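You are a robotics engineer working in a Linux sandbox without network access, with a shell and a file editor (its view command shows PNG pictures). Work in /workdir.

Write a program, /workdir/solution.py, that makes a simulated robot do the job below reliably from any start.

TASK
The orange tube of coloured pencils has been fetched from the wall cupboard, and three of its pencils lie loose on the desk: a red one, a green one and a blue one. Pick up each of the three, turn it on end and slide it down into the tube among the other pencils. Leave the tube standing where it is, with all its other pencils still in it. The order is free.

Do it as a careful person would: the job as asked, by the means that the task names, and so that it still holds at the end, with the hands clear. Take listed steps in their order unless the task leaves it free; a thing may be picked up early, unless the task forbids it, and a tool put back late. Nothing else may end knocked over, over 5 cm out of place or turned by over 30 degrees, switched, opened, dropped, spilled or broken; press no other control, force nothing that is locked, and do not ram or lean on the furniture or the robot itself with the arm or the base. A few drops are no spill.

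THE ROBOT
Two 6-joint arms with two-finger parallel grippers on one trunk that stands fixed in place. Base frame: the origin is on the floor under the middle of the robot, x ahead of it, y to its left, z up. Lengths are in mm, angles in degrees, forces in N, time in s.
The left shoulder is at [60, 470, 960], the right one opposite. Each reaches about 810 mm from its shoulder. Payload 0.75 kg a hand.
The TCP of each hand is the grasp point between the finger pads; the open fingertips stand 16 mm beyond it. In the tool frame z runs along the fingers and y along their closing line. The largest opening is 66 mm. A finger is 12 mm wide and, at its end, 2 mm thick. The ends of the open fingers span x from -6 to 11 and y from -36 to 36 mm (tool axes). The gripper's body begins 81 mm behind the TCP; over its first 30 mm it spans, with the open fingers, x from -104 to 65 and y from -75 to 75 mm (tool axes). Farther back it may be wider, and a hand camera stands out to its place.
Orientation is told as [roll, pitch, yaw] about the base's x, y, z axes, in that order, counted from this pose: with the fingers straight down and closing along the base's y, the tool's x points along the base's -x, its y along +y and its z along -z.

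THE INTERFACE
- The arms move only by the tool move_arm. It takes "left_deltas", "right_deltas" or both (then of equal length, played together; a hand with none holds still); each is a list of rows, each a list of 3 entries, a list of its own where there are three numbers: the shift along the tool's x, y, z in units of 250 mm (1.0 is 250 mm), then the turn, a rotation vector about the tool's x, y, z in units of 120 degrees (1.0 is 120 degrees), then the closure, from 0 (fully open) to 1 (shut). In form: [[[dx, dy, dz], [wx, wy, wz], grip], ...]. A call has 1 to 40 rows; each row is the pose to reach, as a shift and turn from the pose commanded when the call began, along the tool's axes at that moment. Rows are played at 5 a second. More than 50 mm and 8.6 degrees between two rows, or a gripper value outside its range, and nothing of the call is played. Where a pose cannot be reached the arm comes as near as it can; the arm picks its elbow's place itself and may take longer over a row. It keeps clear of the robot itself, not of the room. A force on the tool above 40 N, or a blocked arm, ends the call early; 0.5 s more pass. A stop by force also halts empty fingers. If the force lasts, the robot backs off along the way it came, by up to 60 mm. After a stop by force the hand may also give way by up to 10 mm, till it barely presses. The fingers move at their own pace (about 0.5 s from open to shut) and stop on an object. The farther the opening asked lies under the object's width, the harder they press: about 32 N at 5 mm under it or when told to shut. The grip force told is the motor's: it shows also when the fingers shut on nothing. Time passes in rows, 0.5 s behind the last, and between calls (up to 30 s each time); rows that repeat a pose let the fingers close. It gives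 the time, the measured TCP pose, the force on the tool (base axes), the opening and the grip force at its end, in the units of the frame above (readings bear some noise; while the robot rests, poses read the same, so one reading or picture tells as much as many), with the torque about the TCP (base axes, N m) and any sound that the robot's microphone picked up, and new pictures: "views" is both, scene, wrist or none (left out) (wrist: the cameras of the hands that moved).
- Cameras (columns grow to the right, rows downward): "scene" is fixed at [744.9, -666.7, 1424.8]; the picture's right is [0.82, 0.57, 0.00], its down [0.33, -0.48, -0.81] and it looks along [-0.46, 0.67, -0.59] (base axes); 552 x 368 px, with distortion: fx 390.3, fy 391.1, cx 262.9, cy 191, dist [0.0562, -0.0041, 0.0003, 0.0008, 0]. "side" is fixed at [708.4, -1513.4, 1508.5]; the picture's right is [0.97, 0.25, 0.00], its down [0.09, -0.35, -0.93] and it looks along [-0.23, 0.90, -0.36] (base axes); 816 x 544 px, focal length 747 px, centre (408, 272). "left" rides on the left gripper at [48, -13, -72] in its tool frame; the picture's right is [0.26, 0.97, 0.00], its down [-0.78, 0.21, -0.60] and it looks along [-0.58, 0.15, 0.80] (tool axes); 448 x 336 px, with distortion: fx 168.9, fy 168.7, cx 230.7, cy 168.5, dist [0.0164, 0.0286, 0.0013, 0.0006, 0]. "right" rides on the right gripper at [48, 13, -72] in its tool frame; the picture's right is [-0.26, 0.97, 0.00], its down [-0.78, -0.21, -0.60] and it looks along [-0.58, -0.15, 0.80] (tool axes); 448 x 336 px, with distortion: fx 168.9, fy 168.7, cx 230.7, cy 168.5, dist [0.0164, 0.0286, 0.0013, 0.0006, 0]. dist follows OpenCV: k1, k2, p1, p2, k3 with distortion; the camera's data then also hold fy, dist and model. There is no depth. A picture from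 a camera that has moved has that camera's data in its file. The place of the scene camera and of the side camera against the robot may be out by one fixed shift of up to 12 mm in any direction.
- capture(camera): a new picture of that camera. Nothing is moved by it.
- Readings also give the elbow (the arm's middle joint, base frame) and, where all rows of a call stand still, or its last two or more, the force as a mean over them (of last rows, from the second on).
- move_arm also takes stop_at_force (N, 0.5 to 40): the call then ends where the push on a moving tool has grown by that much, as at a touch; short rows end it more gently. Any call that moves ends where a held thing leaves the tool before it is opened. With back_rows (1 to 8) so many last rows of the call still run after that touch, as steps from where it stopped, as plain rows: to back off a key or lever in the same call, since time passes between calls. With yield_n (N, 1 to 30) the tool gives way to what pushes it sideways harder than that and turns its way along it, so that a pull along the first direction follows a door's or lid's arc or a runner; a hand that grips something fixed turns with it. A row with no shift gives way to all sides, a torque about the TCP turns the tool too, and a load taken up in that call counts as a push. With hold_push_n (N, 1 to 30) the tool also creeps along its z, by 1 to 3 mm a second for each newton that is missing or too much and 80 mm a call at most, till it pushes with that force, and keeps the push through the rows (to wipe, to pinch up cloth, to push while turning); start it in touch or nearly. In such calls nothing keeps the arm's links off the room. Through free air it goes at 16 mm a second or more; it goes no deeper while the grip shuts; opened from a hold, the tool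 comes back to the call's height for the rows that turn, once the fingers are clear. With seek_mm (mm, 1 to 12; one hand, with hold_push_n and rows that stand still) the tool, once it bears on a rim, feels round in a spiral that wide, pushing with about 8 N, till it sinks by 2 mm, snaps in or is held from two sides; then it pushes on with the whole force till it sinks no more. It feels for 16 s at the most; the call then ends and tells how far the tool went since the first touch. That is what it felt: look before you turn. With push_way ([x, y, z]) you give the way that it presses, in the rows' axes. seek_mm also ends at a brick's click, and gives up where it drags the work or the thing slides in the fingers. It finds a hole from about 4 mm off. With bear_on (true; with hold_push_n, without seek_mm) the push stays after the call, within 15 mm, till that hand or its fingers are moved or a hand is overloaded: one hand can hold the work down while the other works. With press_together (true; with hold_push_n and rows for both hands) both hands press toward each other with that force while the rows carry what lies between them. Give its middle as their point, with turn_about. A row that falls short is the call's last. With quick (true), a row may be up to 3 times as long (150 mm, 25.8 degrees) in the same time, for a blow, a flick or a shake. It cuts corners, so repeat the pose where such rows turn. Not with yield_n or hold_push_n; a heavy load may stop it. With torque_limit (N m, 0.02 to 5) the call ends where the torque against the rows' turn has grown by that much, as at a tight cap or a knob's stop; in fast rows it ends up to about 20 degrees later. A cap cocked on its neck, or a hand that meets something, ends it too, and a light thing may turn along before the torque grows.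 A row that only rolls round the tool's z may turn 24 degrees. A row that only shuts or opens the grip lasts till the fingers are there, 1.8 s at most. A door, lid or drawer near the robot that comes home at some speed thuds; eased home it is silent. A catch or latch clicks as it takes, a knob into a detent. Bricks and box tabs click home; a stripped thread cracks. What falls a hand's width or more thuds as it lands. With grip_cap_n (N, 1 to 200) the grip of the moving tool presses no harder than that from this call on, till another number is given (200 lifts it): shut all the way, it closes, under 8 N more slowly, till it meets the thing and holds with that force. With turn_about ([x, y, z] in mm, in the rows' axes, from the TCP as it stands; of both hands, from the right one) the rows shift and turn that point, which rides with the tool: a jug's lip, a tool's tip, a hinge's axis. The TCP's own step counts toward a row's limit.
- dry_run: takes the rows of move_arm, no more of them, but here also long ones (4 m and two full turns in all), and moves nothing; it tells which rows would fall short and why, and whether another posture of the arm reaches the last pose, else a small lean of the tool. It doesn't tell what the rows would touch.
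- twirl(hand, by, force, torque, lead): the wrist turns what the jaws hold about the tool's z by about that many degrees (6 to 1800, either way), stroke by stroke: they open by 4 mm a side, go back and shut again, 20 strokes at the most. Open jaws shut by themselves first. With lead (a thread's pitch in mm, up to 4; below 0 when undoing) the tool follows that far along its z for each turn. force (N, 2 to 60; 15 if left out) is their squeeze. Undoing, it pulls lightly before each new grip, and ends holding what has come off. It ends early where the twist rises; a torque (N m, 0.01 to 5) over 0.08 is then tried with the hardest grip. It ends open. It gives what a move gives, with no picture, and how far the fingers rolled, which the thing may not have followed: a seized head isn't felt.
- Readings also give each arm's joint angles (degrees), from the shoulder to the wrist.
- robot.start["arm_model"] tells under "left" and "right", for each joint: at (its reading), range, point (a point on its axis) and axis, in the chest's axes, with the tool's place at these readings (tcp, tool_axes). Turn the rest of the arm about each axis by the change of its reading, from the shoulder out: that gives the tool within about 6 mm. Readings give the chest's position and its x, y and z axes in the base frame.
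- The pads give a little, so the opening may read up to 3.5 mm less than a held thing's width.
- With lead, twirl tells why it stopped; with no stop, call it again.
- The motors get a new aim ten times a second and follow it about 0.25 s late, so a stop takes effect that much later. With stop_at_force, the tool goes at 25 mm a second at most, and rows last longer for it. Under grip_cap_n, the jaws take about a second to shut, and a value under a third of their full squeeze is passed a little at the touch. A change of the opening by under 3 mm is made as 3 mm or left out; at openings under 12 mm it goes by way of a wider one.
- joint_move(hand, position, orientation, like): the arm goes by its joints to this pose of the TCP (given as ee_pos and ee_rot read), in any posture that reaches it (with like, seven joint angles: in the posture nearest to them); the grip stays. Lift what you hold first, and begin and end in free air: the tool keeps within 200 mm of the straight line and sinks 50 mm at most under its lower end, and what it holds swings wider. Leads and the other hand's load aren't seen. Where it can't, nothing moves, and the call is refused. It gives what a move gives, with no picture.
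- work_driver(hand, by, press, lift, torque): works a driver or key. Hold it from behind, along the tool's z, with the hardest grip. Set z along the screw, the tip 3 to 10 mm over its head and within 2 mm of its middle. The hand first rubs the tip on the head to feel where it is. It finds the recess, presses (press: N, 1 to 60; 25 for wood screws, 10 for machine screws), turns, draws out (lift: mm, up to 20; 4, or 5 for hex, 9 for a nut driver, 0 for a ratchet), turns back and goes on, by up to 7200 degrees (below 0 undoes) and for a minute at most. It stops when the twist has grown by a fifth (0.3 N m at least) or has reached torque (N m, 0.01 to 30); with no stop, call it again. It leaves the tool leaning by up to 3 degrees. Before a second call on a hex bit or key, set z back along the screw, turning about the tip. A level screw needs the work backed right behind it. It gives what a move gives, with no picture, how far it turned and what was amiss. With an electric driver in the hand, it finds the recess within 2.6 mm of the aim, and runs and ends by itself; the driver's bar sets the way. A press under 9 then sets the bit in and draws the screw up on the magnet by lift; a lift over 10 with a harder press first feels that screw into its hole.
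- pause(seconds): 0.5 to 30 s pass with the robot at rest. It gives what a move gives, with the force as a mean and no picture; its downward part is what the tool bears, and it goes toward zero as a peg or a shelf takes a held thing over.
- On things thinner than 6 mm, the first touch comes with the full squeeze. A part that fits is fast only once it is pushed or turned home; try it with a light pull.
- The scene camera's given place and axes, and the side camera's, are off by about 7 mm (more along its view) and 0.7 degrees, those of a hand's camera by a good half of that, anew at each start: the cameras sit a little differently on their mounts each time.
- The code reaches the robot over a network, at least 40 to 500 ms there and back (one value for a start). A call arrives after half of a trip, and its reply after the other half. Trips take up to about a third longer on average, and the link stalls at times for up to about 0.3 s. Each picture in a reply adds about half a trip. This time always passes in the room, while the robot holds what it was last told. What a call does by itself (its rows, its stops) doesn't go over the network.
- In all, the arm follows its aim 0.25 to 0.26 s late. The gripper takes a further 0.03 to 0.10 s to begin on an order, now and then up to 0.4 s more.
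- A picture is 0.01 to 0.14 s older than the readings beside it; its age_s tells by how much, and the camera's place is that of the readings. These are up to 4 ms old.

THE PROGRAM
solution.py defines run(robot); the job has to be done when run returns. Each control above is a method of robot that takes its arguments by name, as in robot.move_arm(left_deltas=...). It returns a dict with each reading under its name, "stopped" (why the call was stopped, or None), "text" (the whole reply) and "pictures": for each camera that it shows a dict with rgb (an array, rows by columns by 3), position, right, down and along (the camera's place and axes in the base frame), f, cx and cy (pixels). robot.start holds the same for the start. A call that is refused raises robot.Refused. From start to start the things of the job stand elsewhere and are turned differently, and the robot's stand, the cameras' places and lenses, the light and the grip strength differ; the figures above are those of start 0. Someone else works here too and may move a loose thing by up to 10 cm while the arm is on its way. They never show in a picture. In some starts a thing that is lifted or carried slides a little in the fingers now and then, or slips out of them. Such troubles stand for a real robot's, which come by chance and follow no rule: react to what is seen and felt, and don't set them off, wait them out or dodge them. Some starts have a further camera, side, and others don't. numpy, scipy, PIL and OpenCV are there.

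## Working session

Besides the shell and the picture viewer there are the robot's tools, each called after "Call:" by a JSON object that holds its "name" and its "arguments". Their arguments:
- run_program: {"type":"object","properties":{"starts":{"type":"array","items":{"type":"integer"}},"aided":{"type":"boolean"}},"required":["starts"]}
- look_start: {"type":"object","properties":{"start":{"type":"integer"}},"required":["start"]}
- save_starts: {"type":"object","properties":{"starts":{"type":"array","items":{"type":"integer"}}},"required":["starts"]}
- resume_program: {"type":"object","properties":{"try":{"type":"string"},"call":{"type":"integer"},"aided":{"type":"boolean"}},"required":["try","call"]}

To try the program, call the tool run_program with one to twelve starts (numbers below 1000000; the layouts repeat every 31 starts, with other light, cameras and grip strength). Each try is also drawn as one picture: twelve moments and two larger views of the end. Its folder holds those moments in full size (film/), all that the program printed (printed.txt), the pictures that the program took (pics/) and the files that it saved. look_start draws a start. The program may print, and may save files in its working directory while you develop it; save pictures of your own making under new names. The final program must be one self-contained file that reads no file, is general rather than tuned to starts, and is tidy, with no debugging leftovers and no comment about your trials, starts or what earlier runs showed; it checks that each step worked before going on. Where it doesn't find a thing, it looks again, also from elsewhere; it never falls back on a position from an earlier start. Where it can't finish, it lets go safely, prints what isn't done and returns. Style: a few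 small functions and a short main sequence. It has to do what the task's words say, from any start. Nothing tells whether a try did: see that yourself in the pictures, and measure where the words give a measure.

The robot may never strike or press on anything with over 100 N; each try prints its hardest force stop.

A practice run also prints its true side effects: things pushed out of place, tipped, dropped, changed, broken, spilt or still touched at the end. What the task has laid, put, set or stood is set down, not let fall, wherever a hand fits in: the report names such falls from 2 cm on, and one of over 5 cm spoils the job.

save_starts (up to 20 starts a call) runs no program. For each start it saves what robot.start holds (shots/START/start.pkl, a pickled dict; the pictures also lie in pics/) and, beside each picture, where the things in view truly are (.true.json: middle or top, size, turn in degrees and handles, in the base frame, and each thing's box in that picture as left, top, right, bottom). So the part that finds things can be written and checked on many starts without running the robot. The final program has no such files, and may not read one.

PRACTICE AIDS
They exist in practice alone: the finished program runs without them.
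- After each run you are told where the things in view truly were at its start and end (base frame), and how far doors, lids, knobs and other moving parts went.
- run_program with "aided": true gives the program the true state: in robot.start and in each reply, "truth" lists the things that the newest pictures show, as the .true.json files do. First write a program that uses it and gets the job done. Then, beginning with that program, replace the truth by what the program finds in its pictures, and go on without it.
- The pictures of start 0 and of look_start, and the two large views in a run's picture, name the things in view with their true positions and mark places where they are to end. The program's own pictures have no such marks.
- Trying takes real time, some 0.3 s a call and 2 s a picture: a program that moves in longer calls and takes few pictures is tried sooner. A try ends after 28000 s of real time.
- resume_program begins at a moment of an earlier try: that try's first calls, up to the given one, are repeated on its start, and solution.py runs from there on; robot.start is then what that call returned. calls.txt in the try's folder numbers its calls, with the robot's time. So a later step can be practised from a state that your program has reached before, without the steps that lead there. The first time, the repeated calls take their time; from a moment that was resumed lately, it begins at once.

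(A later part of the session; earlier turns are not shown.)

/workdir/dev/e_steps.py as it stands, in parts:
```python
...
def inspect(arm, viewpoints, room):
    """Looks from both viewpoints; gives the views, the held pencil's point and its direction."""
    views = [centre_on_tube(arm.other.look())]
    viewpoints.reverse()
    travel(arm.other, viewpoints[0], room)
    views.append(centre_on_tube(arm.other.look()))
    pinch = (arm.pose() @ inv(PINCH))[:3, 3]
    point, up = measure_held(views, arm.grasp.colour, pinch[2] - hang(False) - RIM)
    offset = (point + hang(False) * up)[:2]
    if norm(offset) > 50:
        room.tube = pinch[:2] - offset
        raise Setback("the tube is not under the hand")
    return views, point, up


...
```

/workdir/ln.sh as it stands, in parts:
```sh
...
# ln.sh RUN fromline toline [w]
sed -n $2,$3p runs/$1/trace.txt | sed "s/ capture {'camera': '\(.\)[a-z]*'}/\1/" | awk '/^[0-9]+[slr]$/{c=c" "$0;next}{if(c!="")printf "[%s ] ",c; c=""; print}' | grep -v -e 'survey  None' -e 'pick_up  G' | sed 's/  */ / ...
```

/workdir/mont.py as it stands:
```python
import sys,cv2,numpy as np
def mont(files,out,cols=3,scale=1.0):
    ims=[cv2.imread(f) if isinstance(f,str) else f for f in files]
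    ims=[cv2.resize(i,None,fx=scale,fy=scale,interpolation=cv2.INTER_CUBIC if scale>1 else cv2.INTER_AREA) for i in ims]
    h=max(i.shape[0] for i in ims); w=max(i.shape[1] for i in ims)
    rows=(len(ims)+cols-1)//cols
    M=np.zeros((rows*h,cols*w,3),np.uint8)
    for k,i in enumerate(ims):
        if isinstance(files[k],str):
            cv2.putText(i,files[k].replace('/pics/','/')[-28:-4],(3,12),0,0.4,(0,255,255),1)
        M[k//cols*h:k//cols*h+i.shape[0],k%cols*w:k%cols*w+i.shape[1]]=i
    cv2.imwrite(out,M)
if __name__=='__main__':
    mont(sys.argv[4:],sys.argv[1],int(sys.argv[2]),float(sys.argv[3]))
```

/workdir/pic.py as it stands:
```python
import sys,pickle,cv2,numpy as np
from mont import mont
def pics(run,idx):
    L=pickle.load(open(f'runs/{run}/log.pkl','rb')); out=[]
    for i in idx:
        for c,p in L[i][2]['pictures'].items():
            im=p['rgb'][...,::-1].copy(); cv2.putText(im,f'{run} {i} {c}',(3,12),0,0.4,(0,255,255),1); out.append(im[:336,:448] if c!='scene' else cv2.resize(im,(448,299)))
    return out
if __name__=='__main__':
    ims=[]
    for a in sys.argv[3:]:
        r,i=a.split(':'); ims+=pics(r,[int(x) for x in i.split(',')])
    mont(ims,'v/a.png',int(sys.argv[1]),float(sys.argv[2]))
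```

Call:
{"name": "run_program", "arguments": {"starts": [94,96,98,99,100,103,104,105,111,112,118,121], "aided": true}}

```text
start 94: the program ran to its end; ended at 231 s after 146 calls; force stops 0; side effects: none; picture: runs/014_start94/film.png
truly, at the start (base frame, mm): bright red coloured pencil middle [385.0, 215.0, 753.0], turned 90.0 degrees; pencil tube middle [382.0, 25.0, 833.0], turned 104.0 degrees; grass green coloured pencil middle [435.0, -154.0, 753.0], turned 90.0 degrees; royal blue coloured pencil middle [355.0, -285.0, 753.0], turned 90.0 degrees; teal coloured pencil middle [366.0, 39.0, 840.0], turned 138.0 degrees; dark purple coloured pencil middle [361.0, 24.0, 840.0], turned -177.0 degrees; lilac coloured pencil middle [372.0, 31.0, 841.0], turned 149.0 degrees; lemon yellow coloured pencil middle [381.0, 46.0, 839.0], turned 93.0 degrees; light pink coloured pencil middle [363.0, 16.0, 839.0], turned -155.0 degrees; peach coloured pencil middle [371.0, 22.0, 840.0], turned -166.0 degrees; navy blue coloured pencil middle [379.0, 36.0, 839.0], turned 104.0 degrees; bright orange coloured pencil middle [389.0, 45.0, 840.0], turned 70.0 degrees; dark brown coloured pencil middle [368.0, 9.0, 841.0], turned -132.0 degrees; ochre coloured pencil middle [376.0, 15.0, 841.0], turned -121.0 degrees; dark green coloured pencil middle [388.0, 35.0, 840.0], turned 59.0 degrees; mint coloured pencil middle [393.0, 28.0, 841.0], turned 14.0 degrees
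truly, at the end (base frame, mm): bright red coloured pencil middle [375.0, 28.0, 840.0], turned -104.0 degrees; pencil tube middle [382.0, 25.0, 833.0], turned 104.0 degrees; grass green coloured pencil middle [374.0, 13.0, 841.0], turned 124.0 degrees; royal blue coloured pencil middle [388.0, 29.0, 841.0], turned -179.0 degrees; lid middle [320.0, 685.0, 1161.0], turned 0.0 degrees; glue bottle middle [320.0, 685.0, 1108.0], turned 0.0 degrees; lamp head middle [660.0, 446.0, 1206.0], turned to 0.0 degrees (shut 0.0, open 60.0); fan rotor middle [324.0, -522.0, 838.0], turned to -0.0 degrees (shut 0.0, open 360.0); snack pouch middle [408.0, 687.0, 1128.0], turned 0.0 degrees; desk fan middle [327.0, -522.0, 809.0], turned -90.0 degrees; lid middle [566.0, 505.0, 923.0], turned -90.0 degrees; lilac coloured pencil middle [373.0, 36.0, 841.0], turned 149.0 degrees; navy blue coloured pencil middle [381.0, 38.0, 839.0], turned 104.0 degrees; beige coloured pencil middle [402.0, 34.0, 841.0], turned 33.0 degrees; ochre coloured pencil middle [375.0, 21.0, 841.0], turned -119.0 degrees; magenta coloured pencil middle [385.0, 14.0, 840.0], turned -76.0 degrees
truly, parts that move: fan rotor turns from 0 (shut) to 360 (open) degrees: -0 at the start, -0 to -0 on the way, -0 at the end; lamp head turns from 0 (shut) to 60 (open) degrees: 0 at the start, 0 to 0 on the way, 0 at the end; enter key slides from 0 (shut) to 3 (open) mm: -0 at the start, -0 to -0 on the way, -0 at the end; desk drawer slides from 0 (shut) to 320 (open) mm: 0 at the start, 0 to 0 on the way, 0 at the end; lamp button slides from 0 (shut) to 2 (open) mm: -0 at the start, -0 to -0 on the way, -0 at the end; laptop lid turns from 0 (shut) to 114 (open) degrees: 114 at the start, 114 to 114 on the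 way, 114 at the end; laptop power button slides from 0 (shut) to 2 (open) mm: -0 at the start, -0 to -0 on the way, -0 at the end; left mouse button slides from 0 (shut) to 1 (open) mm: -0 at the start, -0 to -0 on the way, -0 at the end
the right arm was stopped on its way

start 96: the program ran to its end; ended at 312 s after 168 calls; force stops 0; side effects: none; picture: runs/014_start96/film.png
truly, at the start (base frame, mm): bright red coloured pencil middle [435.0, 215.0, 753.0], turned 90.0 degrees; pencil tube middle [527.0, 175.0, 833.0], turned 64.0 degrees; grass green coloured pencil middle [485.0, -154.0, 753.0], turned 90.0 degrees; royal blue coloured pencil middle [405.0, -285.0, 753.0], turned 90.0 degrees; dark brown coloured pencil middle [506.0, 172.0, 841.0], turned -172.0 degrees; black coloured pencil middle [509.0, 164.0, 840.0], turned -150.0 degrees; grey coloured pencil middle [514.0, 158.0, 841.0], turned -127.0 degrees; light pink coloured pencil middle [507.0, 180.0, 839.0], turned 165.0 degrees; ochre coloured pencil middle [516.0, 171.0, 841.0], turned -161.0 degrees; dark purple coloured pencil middle [510.0, 188.0, 840.0], turned 143.0 degrees; white coloured pencil middle [522.0, 155.0, 840.0], turned -105.0 degrees; peach coloured pencil middle [516.0, 180.0, 840.0], turned 154.0 degrees; magenta coloured pencil middle [522.0, 164.0, 840.0], turned -116.0 degrees; lilac coloured pencil middle [523.0, 186.0, 841.0], turned 109.0 degrees; dark red coloured pencil middle [530.0, 154.0, 839.0], turned -82.0 degrees; light brown coloured pencil middle [531.0, 164.0, 839.0], turned -71.0 degrees
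truly, at the end (base frame, mm): bright red coloured pencil middle [531.0, 175.0, 841.0], turned -46.0 degrees; pencil tube middle [527.0, 175.0, 833.0], turned 63.0 degrees; grass green coloured pencil middle [535.0, 166.0, 841.0], turned -84.0 degrees; royal blue coloured pencil middle [515.0, 167.0, 841.0], turned -80.0 degrees; lid middle [370.0, 685.0, 1161.0], turned 0.0 degrees; glue bottle middle [370.0, 685.0, 1108.0], turned 0.0 degrees; fan rotor middle [374.0, -522.0, 838.0], turned to -0.0 degrees (shut 0.0, open 360.0); dark purple coloured pencil middle [511.0, 188.0, 840.0], turned 142.0 degrees; light pink coloured pencil middle [507.0, 181.0, 839.0], turned 164.0 degrees; ochre coloured pencil middle [514.0, 174.0, 842.0], turned -162.0 degrees; peach coloured pencil middle [517.0, 182.0, 840.0], turned 153.0 degrees; teal coloured pencil middle [525.0, 196.0, 840.0], turned 97.0 degrees; lilac coloured pencil middle [524.0, 186.0, 841.0], turned 108.0 degrees; grey coloured pencil middle [514.0, 158.0, 841.0], turned -128.0 degrees; desk fan middle [377.0, -522.0, 809.0], turned -90.0 degrees; navy blue coloured pencil middle [533.0, 185.0, 839.0], turned 63.0 degrees
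truly, parts that move: fan rotor turns from 0 (shut) to 360 (open) degrees: -0 at the start, -0 to -0 on the way, -0 at the end; lamp head turns from 0 (shut) to 60 (open) degrees: 0 at the start, 0 to 0 on the way, 0 at the end; fan button slides from 0 (shut) to 2 (open) mm: -0 at the start, -0 to -0 on the way, -0 at the end; left mouse button slides from 0 (shut) to 1 (open) mm: -0 at the start, -0 to -0 on the way, -0 at the end; phone stand plate turns from 0 (shut) to 50 (open) degrees: -0 at the start, -0 to -0 on the way, -0 at the end; laptop power button slides from 0 (shut) to 2 (open) mm: -0 at the start, -0 to -0 on the way, -0 at the end

start 98: the program ran to its end; ended at 296 s after 152 calls; force stops 0; side effects: none; picture: runs/014_start98/film.png
truly, at the start (base frame, mm): bright red coloured pencil middle [435.0, 265.0, 753.0], turned 90.0 degrees; pencil tube middle [505.0, 119.0, 833.0], turned -58.0 degrees; grass green coloured pencil middle [485.0, -104.0, 753.0], turned 90.0 degrees; royal blue coloured pencil middle [405.0, -235.0, 753.0], turned 90.0 degrees; sky blue coloured pencil middle [484.0, 120.0, 841.0], turned 179.0 degrees; lime green coloured pencil middle [485.0, 111.0, 840.0], turned -159.0 degrees; beige coloured pencil middle [490.0, 104.0, 841.0], turned -136.0 degrees; mint coloured pencil middle [495.0, 113.0, 841.0], turned -147.0 degrees; grey coloured pencil middle [497.0, 139.0, 841.0], turned 111.0 degrees; magenta coloured pencil middle [499.0, 129.0, 840.0], turned 123.0 degrees; dark green coloured pencil middle [502.0, 107.0, 840.0], turned -102.0 degrees; bright orange coloured pencil middle [504.0, 98.0, 840.0], turned -91.0 degrees; ochre coloured pencil middle [508.0, 131.0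, 841.0], turned 78.0 degrees; black coloured pencil middle [506.0, 140.0, 840.0], turned 89.0 degrees; lemon yellow coloured pencil middle [513.0, 99.0, 839.0], turned -69.0 degrees; dark brown coloured pencil middle [514.0, 138.0, 841.0], turned 66.0 degrees
truly, at the end (base frame, mm): bright red coloured pencil middle [503.0, 126.0, 841.0], turned -114.0 degrees; pencil tube middle [505.0, 119.0, 833.0], turned -58.0 degrees; grass green coloured pencil middle [515.0, 115.0, 841.0], turned -63.0 degrees; royal blue coloured pencil middle [503.0, 116.0, 841.0], turned 43.0 degrees; fan rotor middle [374.0, -472.0, 838.0], turned to -0.0 degrees (shut 0.0, open 360.0); desk fan middle [377.0, -472.0, 809.0], turned -90.0 degrees; grey coloured pencil middle [497.0, 139.0, 841.0], turned 111.0 degrees; black coloured pencil middle [506.0, 140.0, 840.0], turned 89.0 degrees; dark brown coloured pencil middle [514.0, 138.0, 841.0], turned 66.0 degrees; ochre coloured pencil middle [509.0, 131.0, 842.0], turned 78.0 degrees; mint coloured pencil middle [495.0, 111.0, 841.0], turned -147.0 degrees; beige coloured pencil middle [490.0, 104.0, 841.0], turned -136.0 degrees; peach coloured pencil middle [515.0, 126.0, 840.0], turned 33.0 degrees; bright orange coloured pencil middle [505.0, 98.0, 840.0], turned -91.0 degrees; navy blue coloured pencil middle [513.0, 106.0, 839.0], turned -77.0 degrees; teal coloured pencil middle [524.0, 110.0, 840.0], turned -24.0 degrees
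truly, parts that move: fan rotor turns from 0 (shut) to 360 (open) degrees: -0 at the start, -0 to -0 on the way, -0 at the end; left mouse button slides from 0 (shut) to 1 (open) mm: -0 at the start, -0 to -0 on the way, -0 at the end; bear charm turns from 0 (shut) to 70 (open) degrees: -0 at the start, -0 to -0 on the way, -0 at the end

start 99: the program ran to its end; ended at 783 s after 380 calls; force stops 0; side effects: none; picture: runs/014_start99/film.png
truly, at the start (base frame, mm): bright red coloured pencil middle [435.0, 215.0, 753.0], turned 90.0 degrees; pencil tube middle [454.0, -5.0, 833.0], turned 42.0 degrees; grass green coloured pencil middle [485.0, -154.0, 753.0], turned 90.0 degrees; royal blue coloured pencil middle [405.0, -285.0, 753.0], turned 90.0 degrees; peach coloured pencil middle [446.0, 4.0, 840.0], turned 132.0 degrees; lilac coloured pencil middle [455.0, 7.0, 841.0], turned 87.0 degrees; teal coloured pencil middle [459.0, 15.0, 840.0], turned 76.0 degrees; navy blue coloured pencil middle [463.0, 3.0, 839.0], turned 42.0 degrees; mint coloured pencil middle [462.0, -14.0, 841.0], turned -48.0 degrees; dark green coloured pencil middle [466.0, -6.0, 840.0], turned -3.0 degrees; sky blue coloured pencil middle [457.0, -26.0, 841.0], turned -81.0 degrees; lemon yellow coloured pencil middle [472.0, 6.0, 839.0], turned 31.0 degrees; beige coloured pencil middle [471.0, -18.0, 841.0], turned -36.0 degrees
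truly, at the end (base frame, mm): bright red coloured pencil middle [454.0, -8.0, 841.0], turned -95.0 degrees; pencil tube middle [454.0, -5.0, 833.0], turned 42.0 degrees; grass green coloured pencil middle [485.0, -154.0, 753.0], turned 90.0 degrees; royal blue coloured pencil middle [382.0, -325.0, 753.0], turned 178.0 degrees; glue bottle middle [370.0, 685.0, 1108.0], turned 0.0 degrees; fan rotor middle [374.0, -522.0, 838.0], turned to -0.0 degrees (shut 0.0, open 360.0); desk fan middle [377.0, -522.0, 809.0], turned -90.0 degrees; snack pouch middle [458.0, 687.0, 1128.0], turned 0.0 degrees; lamp head middle [710.0, 446.0, 1206.0], turned to 0.0 degrees (shut 0.0, open 60.0); lid middle [616.0, 505.0, 923.0], turned -90.0 degrees
truly, parts that move: lamp head turns from 0 (shut) to 60 (open) degrees: 0 at the start, 0 to 0 on the way, 0 at the end; fan rotor turns from 0 (shut) to 360 (open) degrees: -0 at the start, -0 to -0 on the way, -0 at the end; enter key slides from 0 (shut) to 3 (open) mm: -0 at the start, -0 to -0 on the way, -0 at the end; desk drawer slides from 0 (shut) to 320 (open) mm: 0 at the start, 0 to 0 on the way, 0 at the end; laptop lid turns from 0 (shut) to 114 (open) degrees: 114 at the start, 114 to 114 on the way, 114 at the end; left mouse button slides from 0 (shut) to 1 (open) mm: -0 at the start, -0 to -0 on the way, -0 at the end; laptop power button slides from 0 (shut) to 2 (open) mm: -0 at the start, -0 to -0 on the way, -0 at the end; bear charm turns from 0 (shut) to 70 (open) degrees: -0 at the start, -0 to -0 on the way, -0 at the end
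the tube is not under the hand
the red pencil is not seen over the tube
the tube is not under the hand
the blue pencil is not seen over the tube
the blue pencil is not seen over the tube
the blue pencil is not seen over the tube
the blue pencil is not seen over the tube
the blue pencil is not seen over the tube
the blue pencil is not seen over the tube
the blue pencil is not seen over the tube
the blue pencil is not seen over the tube
the blue pencil is not seen over the tube
the blue pencil is not seen over the tube
the blue pencil is not seen over the tube
Not done: the blue pencil has not been seen to go into the tube.
Not done: the green pencil has not been seen to go into the tube.

start 100: the program ran to its end; ended at 251 s after 150 calls; force stops 0; side effects: none; picture: runs/014_start100/film.png
truly, at the start (base frame, mm): bright red coloured pencil middle [435.0, 215.0, 753.0], turned 90.0 degrees; pencil tube middle [498.0, -2.0, 833.0], turned -48.0 degrees; grass green coloured pencil middle [485.0, -154.0, 753.0], turned 90.0 degrees; royal blue coloured pencil middle [405.0, -285.0, 753.0], turned 90.0 degrees; magenta coloured pencil middle [490.0, 7.0, 840.0], turned 132.0 degrees; beige coloured pencil middle [485.0, -19.0, 841.0], turned -127.0 degrees; ochre coloured pencil middle [499.0, 10.0, 841.0], turned 87.0 degrees; mint coloured pencil middle [489.0, -10.0, 841.0], turned -138.0 degrees; lilac coloured pencil middle [510.0, -3.0, 841.0], turned -3.0 degrees; dark purple coloured pencil middle [516.0, 9.0, 840.0], turned 31.0 degrees; fan rotor middle [374.0, -522.0, 838.0], turned to -0.0 degrees (shut 0.0, open 360.0); desk fan middle [377.0, -522.0, 809.0], turned -90.0 degrees
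truly, at the end (base frame, mm): bright red coloured pencil middle [502.0, 1.0, 841.0], turned -88.0 degrees; pencil tube middle [498.0, -2.0, 833.0], turned -48.0 degrees; grass green coloured pencil middle [494.0, -4.0, 841.0], turned 72.0 degrees; royal blue coloured pencil middle [498.0, -11.0, 841.0], turned 77.0 degrees; fan rotor middle [374.0, -522.0, 838.0], turned to -0.0 degrees (shut 0.0, open 360.0); lid middle [370.0, 685.0, 1161.0], turned 0.0 degrees; glue bottle middle [370.0, 685.0, 1108.0], turned 0.0 degrees; desk fan middle [377.0, -522.0, 809.0], turned -90.0 degrees; snack pouch middle [458.0, 687.0, 1128.0], turned 0.0 degrees; lamp head middle [710.0, 446.0, 1206.0], turned to 0.0 degrees (shut 0.0, open 60.0); lid middle [616.0, 505.0, 923.0], turned -90.0 degrees
truly, parts that move: fan rotor turns from 0 (shut) to 360 (open) degrees: -0 at the start, -0 to -0 on the way, -0 at the end; lamp head turns from 0 (shut) to 60 (open) degrees: 0 at the start, 0 to 0 on the way, 0 at the end; left mouse button slides from 0 (shut) to 1 (open) mm: -0 at the start, -0 to -0 on the way, -0 at the end; laptop lid turns from 0 (shut) to 114 (open) degrees: 114 at the start, 114 to 114 on the way, 114 at the end; laptop power button slides from 0 (shut) to 2 (open) mm: -0 at the start, -0 to -0 on the way, -0 at the end; enter key slides from 0 (shut) to 3 (open) mm: -0 at the start, -0 to -0 on the way, -0 at the end; desk drawer slides from 0 (shut) to 320 (open) mm: 0 at the start, 0 to 0 on the way, 0 at the end; bear charm turns from 0 (shut) to 70 (open) degrees: -0 at the start, -0 to -0 on the way, -0 at the end

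start 103: the program ran to its end; ended at 339 s after 163 calls; force stops 0; side effects: none; picture: runs/014_start103/film.png
truly, at the start (base frame, mm): bright red coloured pencil middle [435.0, 215.0, 753.0], turned 90.0 degrees; pencil tube middle [408.0, 39.0, 833.0], turned -179.0 degrees; grass green coloured pencil middle [485.0, -154.0, 753.0], turned 90.0 degrees; royal blue coloured pencil middle [405.0, -285.0, 753.0], turned 90.0 degrees; beige coloured pencil middle [403.0, 60.0, 841.0], turned 103.0 degrees; dark green coloured pencil middle [399.0, 47.0, 840.0], turned 137.0 degrees; mint coloured pencil middle [408.0, 51.0, 841.0], turned 92.0 degrees; lilac coloured pencil middle [400.0, 30.0, 841.0], turned -133.0 degrees; sky blue coloured pencil middle [419.0, 57.0, 841.0], turned 58.0 degrees; dark purple coloured pencil middle [404.0, 18.0, 840.0], turned -100.0 degrees; ochre coloured pencil middle [417.0, 31.0, 841.0], turned -43.0 degrees; magenta coloured pencil middle [420.0, 39.0, 840.0], turned 2.0 degrees; dark brown coloured pencil middle [420.0, 22.0, 841.0], turned -55.0 degrees; white coloured pencil middle [429.0, 44.0, 840.0], turned 13.0 degrees; grey coloured pencil middle [429.0, 35.0, 841.0], turned -10.0 degrees; fan rotor middle [374.0, -522.0, 838.0], turned to -0.0 degrees (shut 0.0, open 360.0)
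truly, at the end (base frame, mm): bright red coloured pencil middle [404.0, 42.0, 841.0], turned -85.0 degrees; pencil tube middle [408.0, 39.0, 833.0], turned -179.0 degrees; grass green coloured pencil middle [409.0, 28.0, 841.0], turned 139.0 degrees; royal blue coloured pencil middle [419.0, 37.0, 841.0], turned 80.0 degrees; lid middle [370.0, 685.0, 1161.0], turned 0.0 degrees; glue bottle middle [370.0, 685.0, 1108.0], turned 0.0 degrees; fan rotor middle [374.0, -522.0, 838.0], turned to -0.0 degrees (shut 0.0, open 360.0); desk fan middle [377.0, -522.0, 809.0], turned -90.0 degrees; mint coloured pencil middle [408.0, 51.0, 841.0], turned 92.0 degrees; snack pouch middle [458.0, 687.0, 1128.0], turned 0.0 degrees; lamp head middle [710.0, 446.0, 1206.0], turned to 0.0 degrees (shut 0.0, open 60.0); lid middle [616.0, 505.0, 923.0], turned -90.0 degrees
truly, parts that move: fan rotor turns from 0 (shut) to 360 (open) degrees: -0 at the start, -0 to -0 on the way, -0 at the end; lamp head turns from 0 (shut) to 60 (open) degrees: 0 at the start, 0 to 0 on the way, 0 at the end; enter key slides from 0 (shut) to 3 (open) mm: -0 at the start, -0 to -0 on the way, -0 at the end; desk drawer slides from 0 (shut) to 320 (open) mm: 0 at the start, 0 to 0 on the way, 0 at the end; laptop lid turns from 0 (shut) to 114 (open) degrees: 114 at the start, 114 to 114 on the way, 114 at the end; left mouse button slides from 0 (shut) to 1 (open) mm: -0 at the start, -0 to -0 on the way, -0 at the end; laptop power button slides from 0 (shut) to 2 (open) mm: -0 at the start, -0 to -0 on the way, -0 at the end; fan button slides from 0 (shut) to 2 (open) mm: -0 at the start, -0 to -0 on the way, -0 at the end
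the fingers missed the green pencil

start 104: the program ran to its end; ended at 240 s after 128 calls; force stops 0; side effects: none; picture: runs/014_start104/film.png
truly, at the start (base frame, mm): bright red coloured pencil middle [435.0, 165.0, 753.0], turned 90.0 degrees; pencil tube middle [424.0, 24.0, 833.0], turned 134.0 degrees; grass green coloured pencil middle [485.0, -204.0, 753.0], turned 90.0 degrees; royal blue coloured pencil middle [405.0, -335.0, 753.0], turned 90.0 degrees; teal coloured pencil middle [403.0, 28.0, 840.0], turned 168.0 degrees; dark purple coloured pencil middle [406.0, 13.0, 840.0], turned -147.0 degrees; lilac coloured pencil middle [412.0, 24.0, 841.0], turned 179.0 degrees; lemon yellow coloured pencil middle [413.0, 42.0, 839.0], turned 123.0 degrees; peach coloured pencil middle [416.0, 16.0, 840.0], turned -136.0 degrees; navy blue coloured pencil middle [416.0, 32.0, 839.0], turned 134.0 degrees; bright orange coloured pencil middle [420.0, 45.0, 840.0], turned 100.0 degrees; dark brown coloured pencil middle [420.0, 3.0, 841.0], turned -102.0 degrees; ochre coloured pencil middle [424.0, 12.0, 841.0], turned -91.0 degrees; dark green coloured pencil middle [424.0, 36.0, 840.0], turned 89.0 degrees; mint coloured pencil middle [432.0, 32.0, 841.0], turned 44.0 degrees; magenta coloured pencil middle [432.0, 16.0, 840.0], turned -46.0 degrees
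truly, at the end (base frame, mm): bright red coloured pencil middle [417.0, 28.0, 841.0], turned -85.0 degrees; pencil tube middle [424.0, 24.0, 833.0], turned 135.0 degrees; grass green coloured pencil middle [441.0, 20.0, 840.0], turned 105.0 degrees; royal blue coloured pencil middle [426.0, 37.0, 841.0], turned 110.0 degrees; lid middle [370.0, 635.0, 1161.0], turned 0.0 degrees; glue bottle middle [370.0, 635.0, 1108.0], turned 0.0 degrees; snack pouch middle [458.0, 637.0, 1128.0], turned 0.0 degrees; lid middle [616.0, 455.0, 923.0], turned -90.0 degrees; lamp head middle [710.0, 396.0, 1206.0], turned to 0.0 degrees (shut 0.0, open 60.0); beige coloured pencil middle [431.0, 44.0, 842.0], turned 53.0 degrees; fan rotor middle [374.0, -572.0, 838.0], turned to -0.0 degrees (shut 0.0, open 360.0); white coloured pencil middle [431.0, 25.0, 840.0], turned -30.0 degrees; peach coloured pencil middle [415.0, 16.0, 840.0], turned -133.0 degrees; grey coloured pencil middle [423.0, 18.0, 841.0], turned -55.0 degrees; tissue packet middle [425.0, 725.0, 1199.0], turned -115.0 degrees; dark brown coloured pencil middle [412.0, 6.0, 841.0], turned -88.0 degrees
truly, parts that move: lamp head turns from 0 (shut) to 60 (open) degrees: 0 at the start, 0 to 0 on the way, 0 at the end; fan rotor turns from 0 (shut) to 360 (open) degrees: -0 at the start, -0 to -0 on the way, -0 at the end; left mouse button slides from 0 (shut) to 1 (open) mm: -0 at the start, -0 to -0 on the way, -0 at the end; laptop power button slides from 0 (shut) to 2 (open) mm: -0 at the start, -0 to -0 on the way, -0 at the end; laptop lid turns from 0 (shut) to 114 (open) degrees: 114 at the start, 114 to 114 on the way, 114 at the end

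start 105: the program ran to its end; ended at 304 s after 164 calls; force stops 0; side effects: none; picture: runs/014_start105/film.png
truly, at the start (base frame, mm): bright red coloured pencil middle [385.0, 215.0, 753.0], turned 90.0 degrees; pencil tube middle [385.0, 19.0, 833.0], turned -25.0 degrees; grass green coloured pencil middle [435.0, -154.0, 753.0], turned 90.0 degrees; royal blue coloured pencil middle [355.0, -285.0, 753.0], turned 90.0 degrees; grey coloured pencil middle [368.0, 32.0, 841.0], turned 144.0 degrees; white coloured pencil middle [364.0, 24.0, 840.0], turned 166.0 degrees; black coloured pencil middle [374.0, 37.0, 840.0], turned 121.0 degrees; dark brown coloured pencil middle [382.0, 40.0, 841.0], turned 99.0 degrees; ochre coloured pencil middle [381.0, 30.0, 841.0], turned 110.0 degrees; magenta coloured pencil middle [374.0, 24.0, 840.0], turned 155.0 degrees; dark red coloured pencil middle [364.0, 16.0, 839.0], turned -171.0 degrees; sky blue coloured pencil middle [367.0, 8.0, 841.0], turned -149.0 degrees; light pink coloured pencil middle [390.0, 39.0, 839.0], turned 76.0 degrees; light brown coloured pencil middle [374.0, 15.0, 839.0], turned -160.0 degrees; peach coloured pencil middle [390.0, 30.0, 840.0], turned 65.0 degrees; dark purple coloured pencil middle [398.0, 36.0, 840.0], turned 54.0 degrees
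truly, at the end (base frame, mm): bright red coloured pencil middle [377.0, 19.0, 841.0], turned -93.0 degrees; pencil tube middle [385.0, 19.0, 833.0], turned -25.0 degrees; grass green coloured pencil middle [386.0, 25.0, 841.0], turned 101.0 degrees; royal blue coloured pencil middle [385.0, 17.0, 841.0], turned 111.0 degrees; lid middle [320.0, 685.0, 1161.0], turned 0.0 degrees; lamp head middle [660.0, 446.0, 1206.0], turned to 0.0 degrees (shut 0.0, open 60.0); glue bottle middle [320.0, 685.0, 1108.0], turned 0.0 degrees; fan rotor middle [324.0, -522.0, 838.0], turned to -0.0 degrees (shut 0.0, open 360.0); snack pouch middle [408.0, 687.0, 1128.0], turned 0.0 degrees; lid middle [566.0, 505.0, 923.0], turned -90.0 degrees; desk fan middle [327.0, -522.0, 809.0], turned -90.0 degrees; dark purple coloured pencil middle [398.0, 36.0, 840.0], turned 54.0 degrees; magenta coloured pencil middle [374.0, 26.0, 840.0], turned 155.0 degrees; lilac coloured pencil middle [397.0, 24.0, 841.0], turned 20.0 degrees; mint coloured pencil middle [380.0, 8.0, 841.0], turned -115.0 degrees; dark green coloured pencil middle [389.0, 8.0, 840.0], turned -70.0 degrees
truly, parts that move: lamp head turns from 0 (shut) to 60 (open) degrees: 0 at the start, 0 to 0 on the way, 0 at the end; fan rotor turns from 0 (shut) to 360 (open) degrees: -0 at the start, -0 to -0 on the way, -0 at the end; enter key slides from 0 (shut) to 3 (open) mm: -0 at the start, -0 to -0 on the way, -0 at the end; desk drawer slides from 0 (shut) to 320 (open) mm: 0 at the start, 0 to 0 on the way, 0 at the end; laptop lid turns from 0 (shut) to 114 (open) degrees: 114 at the start, 114 to 114 on the way, 114 at the end; laptop power button slides from 0 (shut) to 2 (open) mm: -0 at the start, -0 to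 -0 on the way, -0 at the end; left mouse button slides from 0 (shut) to 1 (open) mm: -0 at the start, -0 to -0 on the way, -0 at the end; phone stand plate turns from 0 (shut) to 50 (open) degrees: -0 at the start, -0 to -0 on the way, -0 at the end
the right arm was stopped on its way

start 111: the program ran to its end; ended at 277 s after 174 calls; force stops 0; side effects: none; picture: runs/014_start111/film.png
truly, at the start (base frame, mm): bright red coloured pencil middle [385.0, 265.0, 753.0], turned 90.0 degrees; pencil tube middle [417.0, 93.0, 833.0], turned -90.0 degrees; grass green coloured pencil middle [435.0, -104.0, 753.0], turned 90.0 degrees; royal blue coloured pencil middle [355.0, -235.0, 753.0], turned 90.0 degrees; dark green coloured pencil middle [409.0, 85.0, 840.0], turned -134.0 degrees; ochre coloured pencil middle [425.0, 101.0, 841.0], turned 46.0 degrees; peach coloured pencil middle [429.0, 93.0, 840.0], turned 1.0 degrees; teal coloured pencil middle [429.0, 75.0, 840.0], turned -56.0 degrees
truly, at the end (base frame, mm): bright red coloured pencil middle [417.0, 88.0, 841.0], turned -66.0 degrees; pencil tube middle [417.0, 93.0, 833.0], turned -90.0 degrees; grass green coloured pencil middle [431.0, 98.0, 841.0], turned 79.0 degrees; royal blue coloured pencil middle [416.0, 98.0, 841.0], turned 90.0 degrees; fan rotor middle [324.0, -472.0, 838.0], turned to -0.0 degrees (shut 0.0, open 360.0); desk fan middle [327.0, -472.0, 809.0], turned -90.0 degrees; lamp head middle [660.0, 496.0, 1206.0], turned to 0.0 degrees (shut 0.0, open 60.0); lid middle [320.0, 735.0, 1161.0], turned 0.0 degrees; lid middle [566.0, 555.0, 923.0], turned -90.0 degrees; glue bottle middle [320.0, 735.0, 1108.0], turned 0.0 degrees
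truly, parts that move: lamp head turns from 0 (shut) to 60 (open) degrees: 0 at the start, 0 to 0 on the way, 0 at the end; fan rotor turns from 0 (shut) to 360 (open) degrees: -0 at the start, -0 to -0 on the way, -0 at the end; enter key slides from 0 (shut) to 3 (open) mm: -0 at the start, -0 to -0 on the way, -0 at the end; desk drawer slides from 0 (shut) to 320 (open) mm: 0 at the start, 0 to 0 on the way, 0 at the end; space key slides from 0 (shut) to 3 (open) mm: -0 at the start, -0 to -0 on the way, -0 at the end; laptop lid turns from 0 (shut) to 114 (open) degrees: 114 at the start, 114 to 114 on the way, 114 at the end; laptop power button slides from 0 (shut) to 2 (open) mm: -0 at the start, -0 to -0 on the way, -0 at the end; left mouse button slides from 0 (shut) to 1 (open) mm: -0 at the start, -0 to -0 on the way, -0 at the end
the tube is not where it was
the tube is not under the hand

start 112: the program ran to its end; ended at 292 s after 171 calls; force stops 0; side effects: none; picture: runs/014_start112/film.png
truly, at the start (base frame, mm): bright red coloured pencil middle [385.0, 265.0, 753.0], turned 90.0 degrees; pencil tube middle [459.0, 151.0, 833.0], turned -120.0 degrees; grass green coloured pencil middle [435.0, -104.0, 753.0], turned 90.0 degrees; royal blue coloured pencil middle [355.0, -235.0, 753.0], turned 90.0 degrees; beige coloured pencil middle [439.0, 158.0, 841.0], turned 162.0 degrees; dark green coloured pencil middle [448.0, 148.0, 840.0], turned -165.0 degrees; navy blue coloured pencil middle [453.0, 141.0, 839.0], turned -120.0 degrees; lilac coloured pencil middle [462.0, 140.0, 841.0], turned -75.0 degrees; light brown coloured pencil middle [456.0, 162.0, 839.0], turned 105.0 degrees; magenta coloured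 pencil middle [465.0, 161.0, 840.0], turned 60.0 degrees; peach coloured pencil middle [469.0, 145.0, 840.0], turned -30.0 degrees; ochre coloured pencil middle [470.0, 154.0, 841.0], turned 15.0 degrees; dark purple coloured pencil middle [475.0, 137.0, 840.0], turned -41.0 degrees; grey coloured pencil middle [473.0, 167.0, 841.0], turned 49.0 degrees
truly, at the end (base frame, mm): bright red coloured pencil middle [454.0, 158.0, 841.0], turned -103.0 degrees; pencil tube middle [459.0, 151.0, 833.0], turned -120.0 degrees; grass green coloured pencil middle [461.0, 143.0, 841.0], turned -101.0 degrees; royal blue coloured pencil middle [454.0, 151.0, 841.0], turned -161.0 degrees; fan rotor middle [324.0, -472.0, 838.0], turned to -0.0 degrees (shut 0.0, open 360.0); beige coloured pencil middle [438.0, 158.0, 841.0], turned 161.0 degrees; desk fan middle [327.0, -472.0, 809.0], turned -90.0 degrees; light brown coloured pencil middle [459.0, 165.0, 839.0], turned 103.0 degrees; grey coloured pencil middle [473.0, 167.0, 841.0], turned 49.0 degrees; peach coloured pencil middle [469.0, 145.0, 840.0], turned -29.0 degrees; lamp head middle [660.0, 496.0, 1206.0], turned to 0.0 degrees (shut 0.0, open 60.0); bear charm middle [319.0, 569.0, 1479.0], turned to -0.0 degrees (shut 0.0, open 70.0); lid middle [320.0, 735.0, 1161.0], turned 0.0 degrees; lid middle [566.0, 555.0, 923.0], turned -90.0 degrees; glue bottle middle [320.0, 735.0, 1108.0], turned 0.0 degrees; snack pouch middle [408.0, 737.0, 1128.0], turned 0.0 degrees
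truly, parts that move: lamp head turns from 0 (shut) to 60 (open) degrees: 0 at the start, 0 to 0 on the way, 0 at the end; bear charm turns from 0 (shut) to 70 (open) degrees: -0 at the start, -0 to -0 on the way, -0 at the end; fan rotor turns from 0 (shut) to 360 (open) degrees: -0 at the start, -0 to -0 on the way, -0 at the end; enter key slides from 0 (shut) to 3 (open) mm: -0 at the start, -0 to -0 on the way, -0 at the end; laptop lid turns from 0 (shut) to 114 (open) degrees: 114 at the start, 114 to 114 on the way, 114 at the end; laptop power button slides from 0 (shut) to 2 (open) mm: -0 at the start, -0 to -0 on the way, -0 at the end; left mouse button slides from 0 (shut) to 1 (open) mm: -0 at the start, -0 to -0 on the way, -0 at the end; phone stand plate turns from 0 (shut) to 50 (open) degrees: -0 at the start, -0 to -0 on the way, -0 at the end

start 118: the program ran to its end; ended at 446 s after 237 calls; force stops 0; side effects: none; picture: runs/014_start118/film.png
truly, at the start (base frame, mm): bright red coloured pencil middle [435.0, 265.0, 753.0], turned 90.0 degrees; pencil tube middle [502.0, 45.0, 833.0], turned 84.0 degrees; grass green coloured pencil middle [485.0, -104.0, 753.0], turned 90.0 degrees; royal blue coloured pencil middle [405.0, -235.0, 753.0], turned 90.0 degrees; lilac coloured pencil middle [494.0, 54.0, 841.0], turned 130.0 degrees; navy blue coloured pencil middle [503.0, 57.0, 839.0], turned 85.0 degrees; lemon yellow coloured pencil middle [508.0, 65.0, 839.0], turned 73.0 degrees; mint coloured pencil middle [514.0, 44.0, 841.0], turned -5.0 degrees; fan rotor middle [374.0, -472.0, 838.0], turned to -0.0 degrees (shut 0.0, open 360.0); desk fan middle [377.0, -472.0, 809.0], turned -90.0 degrees
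truly, at the end (base frame, mm): bright red coloured pencil middle [501.0, 54.0, 841.0], turned -44.0 degrees; pencil tube middle [502.0, 45.0, 833.0], turned 85.0 degrees; grass green coloured pencil middle [515.0, 51.0, 841.0], turned -65.0 degrees; royal blue coloured pencil middle [499.0, 42.0, 841.0], turned 94.0 degrees; fan rotor middle [374.0, -472.0, 838.0], turned to -0.0 degrees (shut 0.0, open 360.0); desk fan middle [377.0, -472.0, 809.0], turned -90.0 degrees; lid middle [370.0, 735.0, 1161.0], turned 0.0 degrees; glue bottle middle [370.0, 735.0, 1108.0], turned 0.0 degrees
truly, parts that move: fan rotor turns from 0 (shut) to 360 (open) degrees: -0 at the start, -0 to -0 on the way, -0 at the end; enter key slides from 0 (shut) to 3 (open) mm: -0 at the start, -0 to -0 on the way, -0 at the end; lamp head turns from 0 (shut) to 60 (open) degrees: 0 at the start, 0 to 0 on the way, 0 at the end; desk drawer slides from 0 (shut) to 320 (open) mm: 0 at the start, 0 to 0 on the way, 0 at the end; laptop lid turns from 0 (shut) to 114 (open) degrees: 114 at the start, 114 to 114 on the way, 114 at the end; laptop power button slides from 0 (shut) to 2 (open) mm: -0 at the start, -0 to -0 on the way, -0 at the end; left mouse button slides from 0 (shut) to 1 (open) mm: -0 at the start, -0 to -0 on the way, -0 at the end; phone stand plate turns from 0 (shut) to 50 (open) degrees: -0 at the start, -0 to -0 on the way, -0 at the end
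the red pencil does not go in

start 121: the program ran to its end; ended at 324 s after 176 calls; force stops 0; side effects: none; picture: runs/014_start121/film.png
truly, at the start (base frame, mm): bright red coloured pencil middle [435.0, 265.0, 753.0], turned 90.0 degrees; pencil tube middle [361.0, 221.0, 833.0], turned 177.0 degrees; grass green coloured pencil middle [485.0, -104.0, 753.0], turned 90.0 degrees; royal blue coloured pencil middle [405.0, -235.0, 753.0], turned 90.0 degrees; dark purple coloured pencil middle [356.0, 200.0, 840.0], turned -104.0 degrees; teal coloured pencil middle [343.0, 210.0, 840.0], turned -149.0 degrees; lilac coloured pencil middle [352.0, 213.0, 841.0], turned -138.0 degrees; light pink coloured pencil middle [364.0, 200.0, 839.0], turned -82.0 degrees; dark brown coloured pencil middle [372.0, 203.0, 841.0], turned -59.0 degrees; peach coloured pencil middle [360.0, 209.0, 840.0], turned -93.0 degrees; ochre coloured pencil middle [369.0, 212.0, 841.0], turned -48.0 degrees; navy blue coloured pencil middle [349.0, 222.0, 839.0], turned 177.0 degrees; lemon yellow coloured pencil middle [340.0, 226.0, 839.0], turned 166.0 degrees; dark green coloured pencil middle [353.0, 230.0, 840.0], turned 132.0 degrees; bright orange coloured pencil middle [344.0, 234.0, 840.0], turned 143.0 degrees; black coloured pencil middle [378.0, 208.0, 840.0], turned -37.0 degrees
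truly, at the end (base frame, mm): bright red coloured pencil middle [358.0, 228.0, 840.0], turned -85.0 degrees; pencil tube middle [362.0, 219.0, 833.0], turned 179.0 degrees; grass green coloured pencil middle [368.0, 219.0, 841.0], turned -111.0 degrees; royal blue coloured pencil middle [359.0, 222.0, 840.0], turned -86.0 degrees; mint coloured pencil middle [364.0, 233.0, 841.0], turned 89.0 degrees; lilac coloured pencil middle [351.0, 212.0, 841.0], turned -136.0 degrees; teal coloured pencil middle [344.0, 208.0, 840.0], turned -148.0 degrees; ochre coloured pencil middle [374.0, 210.0, 841.0], turned -34.0 degrees; grey coloured pencil middle [383.0, 215.0, 841.0], turned -13.0 degrees; dark purple coloured pencil middle [359.0, 198.0, 840.0], turned -103.0 degrees; dark brown coloured pencil middle [373.0, 202.0, 841.0], turned -58.0 degrees; light pink coloured pencil middle [366.0, 199.0, 839.0], turned -80.0 degrees; fan rotor middle [374.0, -472.0, 838.0], turned to -0.0 degrees (shut 0.0, open 360.0); desk fan middle [377.0, -472.0, 809.0], turned -90.0 degrees; lid middle [370.0, 735.0, 1161.0], turned 0.0 degrees; glue bottle middle [370.0, 735.0, 1108.0], turned 0.0 degrees
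truly, parts that move: enter key slides from 0 (shut) to 3 (open) mm: -0 at the start, -0 to -0 on the way, -0 at the end; fan rotor turns from 0 (shut) to 360 (open) degrees: -0 at the start, -0 to -0 on the way, -0 at the end; desk drawer slides from 0 (shut) to 320 (open) mm: 0 at the start, 0 to 0 on the way, 0 at the end; space key slides from 0 (shut) to 3 (open) mm: -0 at the start, -0 to -0 on the way, -0 at the end; lamp head turns from 0 (shut) to 60 (open) degrees: 0 at the start, 0 to 0 on the way, 0 at the end; left mouse button slides from 0 (shut) to 1 (open) mm: -0 at the start, -0 to -0 on the way, -0 at the end; laptop power button slides from 0 (shut) to 2 (open) mm: -0 at the start, -0 to -0 on the way, -0 at the end; laptop lid turns from 0 (shut) to 114 (open) degrees: 114 at the start, 114 to 114 on the way, 114 at the end
```

```bash
cd /workdir; grep -e locate_tube -e measure_held -e choose_grasp runs/014_start99/trace.txt | sed 's/  */ /g;s/, /,/g;s/ cpu [0-9.]*//;s/\.0,/,/g;s/\.0\]/]/g;s/locate_tube tube//;s/measure_held//' | cut -c1-130 | head -24; echo; grep -e locate_tube -e SETB runs/014_start111/trace.txt | sed 's/  */ /g;s/, /,/g;s/ cpu.*//;s/locate_tube tube//' | grep -v insert; grep -n -B3 -m2 "not seen over" runs/014_start99/trace.txt | cut -c1-50
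```

```text
  True [445.5 41.3] [1.6,2.2,2] TRUE [454,-5,833] 0
 choose_grasp G(0.2 left red pt=False lean=10 t2)
  True [425.3 38.6] [2.6,1.6] TRUE [454,-5,833] 0
  red ([-20.2 35.3 48.8] [0.043 0.172 0.984]) [2.1,3.9] TRUE [439,40,1064] 171 [454,-5] 0
  True [441.3 -52.6] [1.6,2] TRUE [454,-5,833] 0
  red ([ 1.1 -55.3 58.1] [0.079 0.163 0.983]) [2.9,2.6] TRUE [456,-50,1061] 171 [454,-5] 0
  SETBACK the red pencil is not seen over the tube
  True [440.3 -53.6] [1.5,2] TRUE [454,-5,833] 0
  True [445.1 41.4] [1.6,2.1,2] TRUE [454,-5,833] 0
 choose_grasp G(0.2 left red pt=False lean=10 t2)
  False [445.1 41.4] [0.7,1.6] TRUE [454,-5,833] 0
  red ([-7.3 50. 52.3] [0.068 0.085 0.994]) [2.4,2.2] TRUE [458,52,1071] 174 [454,-5] 0
  False [441.7 -22.2] [1.6,1.9] TRUE [454,-5,833] 0
  True [453.5 -38.3] [1.6,2.1] TRUE [454,-5,833] 0
  red ([ 6.7 -25.7 58.7] [0.107 0.081 0.991]) [3,2.4] TRUE [467,-27,1067] 173 [454,-5] 0
  red ([-0.8 2.5 30.8] [ 0.001 -0.026 1. ]) [2.5,3] TRUE [451,-8,1041] 178 [454,-5] 0
  red ([ 2.4 1. -3. ] [-0.005 -0.021 1. ]) [3,2.4] TRUE [454,-8,1008] 178 [454,-5] 0
  True [444.7 41.5] [1.6,2.2,1.9] TRUE [454,-5,833] 0
 choose_grasp G(0.6 right blue pt=False lean=0 t2)
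  False [444.7 41.5] [1.3,1.6] TRUE [454,-5,833] 0
  blue ([ 6.8 27.3 51. ] [-0.024 0.033 0.999]) [3,2.5] TRUE [459,26,1057] 179 [454,-5] 0
  SETBACK the blue pencil is not seen over the tube
  True [444.8 39.8] [1.6,2.2] TRUE [454,-5,833] 0
  blue ([ 5.7 26. 50.1] [-0.026 0.011 1. ]) [3,2.7] TRUE [458,23,1053] 178 [454,-5] 0

  True [385.9 33.3] [1.0,2.2,2.4]
  True [422.9 117.2] [2.9,1.3]
  True [386.9 32.7] [1.0,2.1,2.4]
  False [386.9 32.7] [1.4,1.0]
 line_up SETBACK the tube is not where it was
  True [404.7 117.2] [1.0,2.2]
  True [387.3 33.6] [0.8,2.1,2.4]
  True [405. 50.7] [2.7,1.0]
  True [385.9 32.9] [0.9,2.2,2.4]
  False [385.9 32.9] [1.4,1.0]
 line_up SETBACK the tube is not under the hand
  True [405.1 117.1] [1.0,2.2]
  True [386.1 31.9] [0.9,2.2,2.4]
55-33 capture {'camera': 'right'}
56-34 t 72.7 r 21 rows  [390.6, -161.5, 1010.7] [5
57-35 capture {'camera': 'right'}
58:    measure_held SETBACK the red pencil is not 
59:    line_up SETBACK the red pencil is not seen 
```

```bash
cd /workdir && cat dev/t_tube.py dev/t_held.py; grep -B3 "blue pencil is not seen over" runs/014_start99/trace.txt | grep capture | head -4; python pic.py 3 1.0 014_start99:3,4,5 014_start111:3,4,5
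```

```text
from data import *
import cv2,time
from mont import mont
m=module(); rows=[]; ims=[]; t0=time.time()
step=int(sys.argv[1])
for r in runs(*sys.argv[2:]):
    L=log(r); tube=None; n=0
    for i,(nm,k,o) in enumerate(L[:200]):
        for t in o.get('truth',[]):
            if t['name']=='pencil tube': tube=np.r_[t['centre'][:2],916.]
        if nm!='capture': continue
        n+=1
        if n%step: continue
        p=picture(m,L,i); F=m.find_tube(p)[0]
        a=np.degrees(np.arccos(min(1,m.unit(F[:3,3]-p.position)@m.unit(tube-p.position))))
        vis=np.isfinite(p.read(m.place(m.facing(p,*tube),[(29*np.cos(h),29*np.sin(h),-z) for h in np.linspace(-1.5,1.5,5) for z in (0,25,50,75)])[None])[...,0]).mean()*((tube-p.position)@p.axes[2]>0)
        d=np.linalg.norm(tube-p.position); rows.append((p.likeness,a,vis,d,k['camera']=='scene'))
        if (a>10 and p.likeness>1.7) or (vis>.95 and d>150 and (p.likeness<2.1 or a>10)):
            im=p.data['rgb'][...,::-1].copy(); u=p.pixels(m.place(F,[(0,-29,0),(0,29,0),(0,29,-166),(0,-29,-166)])); cv2.polylines(im,[np.int32(u)],True,(0,255,0)); cv2.putText(im,f'{r} {i} {p.likeness:.1f} a{a:.0f}',(3,20),0,.7,(0,255,255),2); ims.append(cv2.resize(im,(448,336)))
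R=np.array(rows); ok=R[:,1]<10
print(len(R),time.time()-t0,'true fully visible',np.percentile(R[ok&(R[:,2]>.95),0],[0,2,5,10,50]),'false',np.percentile(R[~ok,0],[50,75,90,95,100]),(~ok).sum(),len(ims))
mont(ims[::max(1,-(-len(ims)//20))],'/workdir/v/a.png',5,.65)
from data import *
import cv2
from mont import mont
m=module(); ims=[]
for r in runs(*sys.argv[2:]):
    E=[]
    for ps,e,v,T in cases(m,r,'measure_held',int(sys.argv[1])):
        c=e[1]; P=T[c]
        if np.linalg.norm(np.subtract(P['centre'],T['tube']['centre'])[:2])>45: continue
        def show(p,txt):
            im=p.data['rgb'][:190,:,::-1].copy(); cv2.putText(im,f'{p.tag} {txt}',(3,185),0,.5,(0,255,255),1); ims.append(im)
        S=[]
        for p in ps:
            try: m.centre_on_tube(p); S.append((p.position,*m.sight_held(p,c)))
            except m.Setback as x: show(p,str(x))
        if len(S)<2: continue
        cams,rays,n=map(np.array,zip(*S))
        t=((cams[::-1]-cams)*n[::-1]).sum(1)/(rays*n[::-1]).sum(1); ends=cams+rays*t[:,None]; up=np.cross(*n); up=m.unit(up*up[2])
        z=P['foot_top_z'][0]-916; arm=(e[0]@m.inv(m.PINCH))[2,3]-155*up[2]-916
        mid=ends[0]+up*(P['centre'][2]-916-ends[0,2])/up[2]
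        E.append([*(ends[:,2]-z),arm-z,*(mid[:2]-np.subtract(P['centre'],T['tube']['centre'])[:2])])
        for p,d in zip(ps,E[-1]):
            if abs(d-4)>8: show(p,f'{d:.0f}')
    if E: E=np.array(E); print(r,len(E),'med',np.median(E,0).round(1),'min',E.min(0).round(),'max',E.max(0).round())
print(len(ims))
if ims: mont(ims[::max(1,-(-len(ims)//12))],'/workdir/v/a.png',3,1.0)
124 capture {'camera': 'left'}
126 capture {'camera': 'left'}
137 capture {'camera': 'left'}
139 capture {'camera': 'left'}
```

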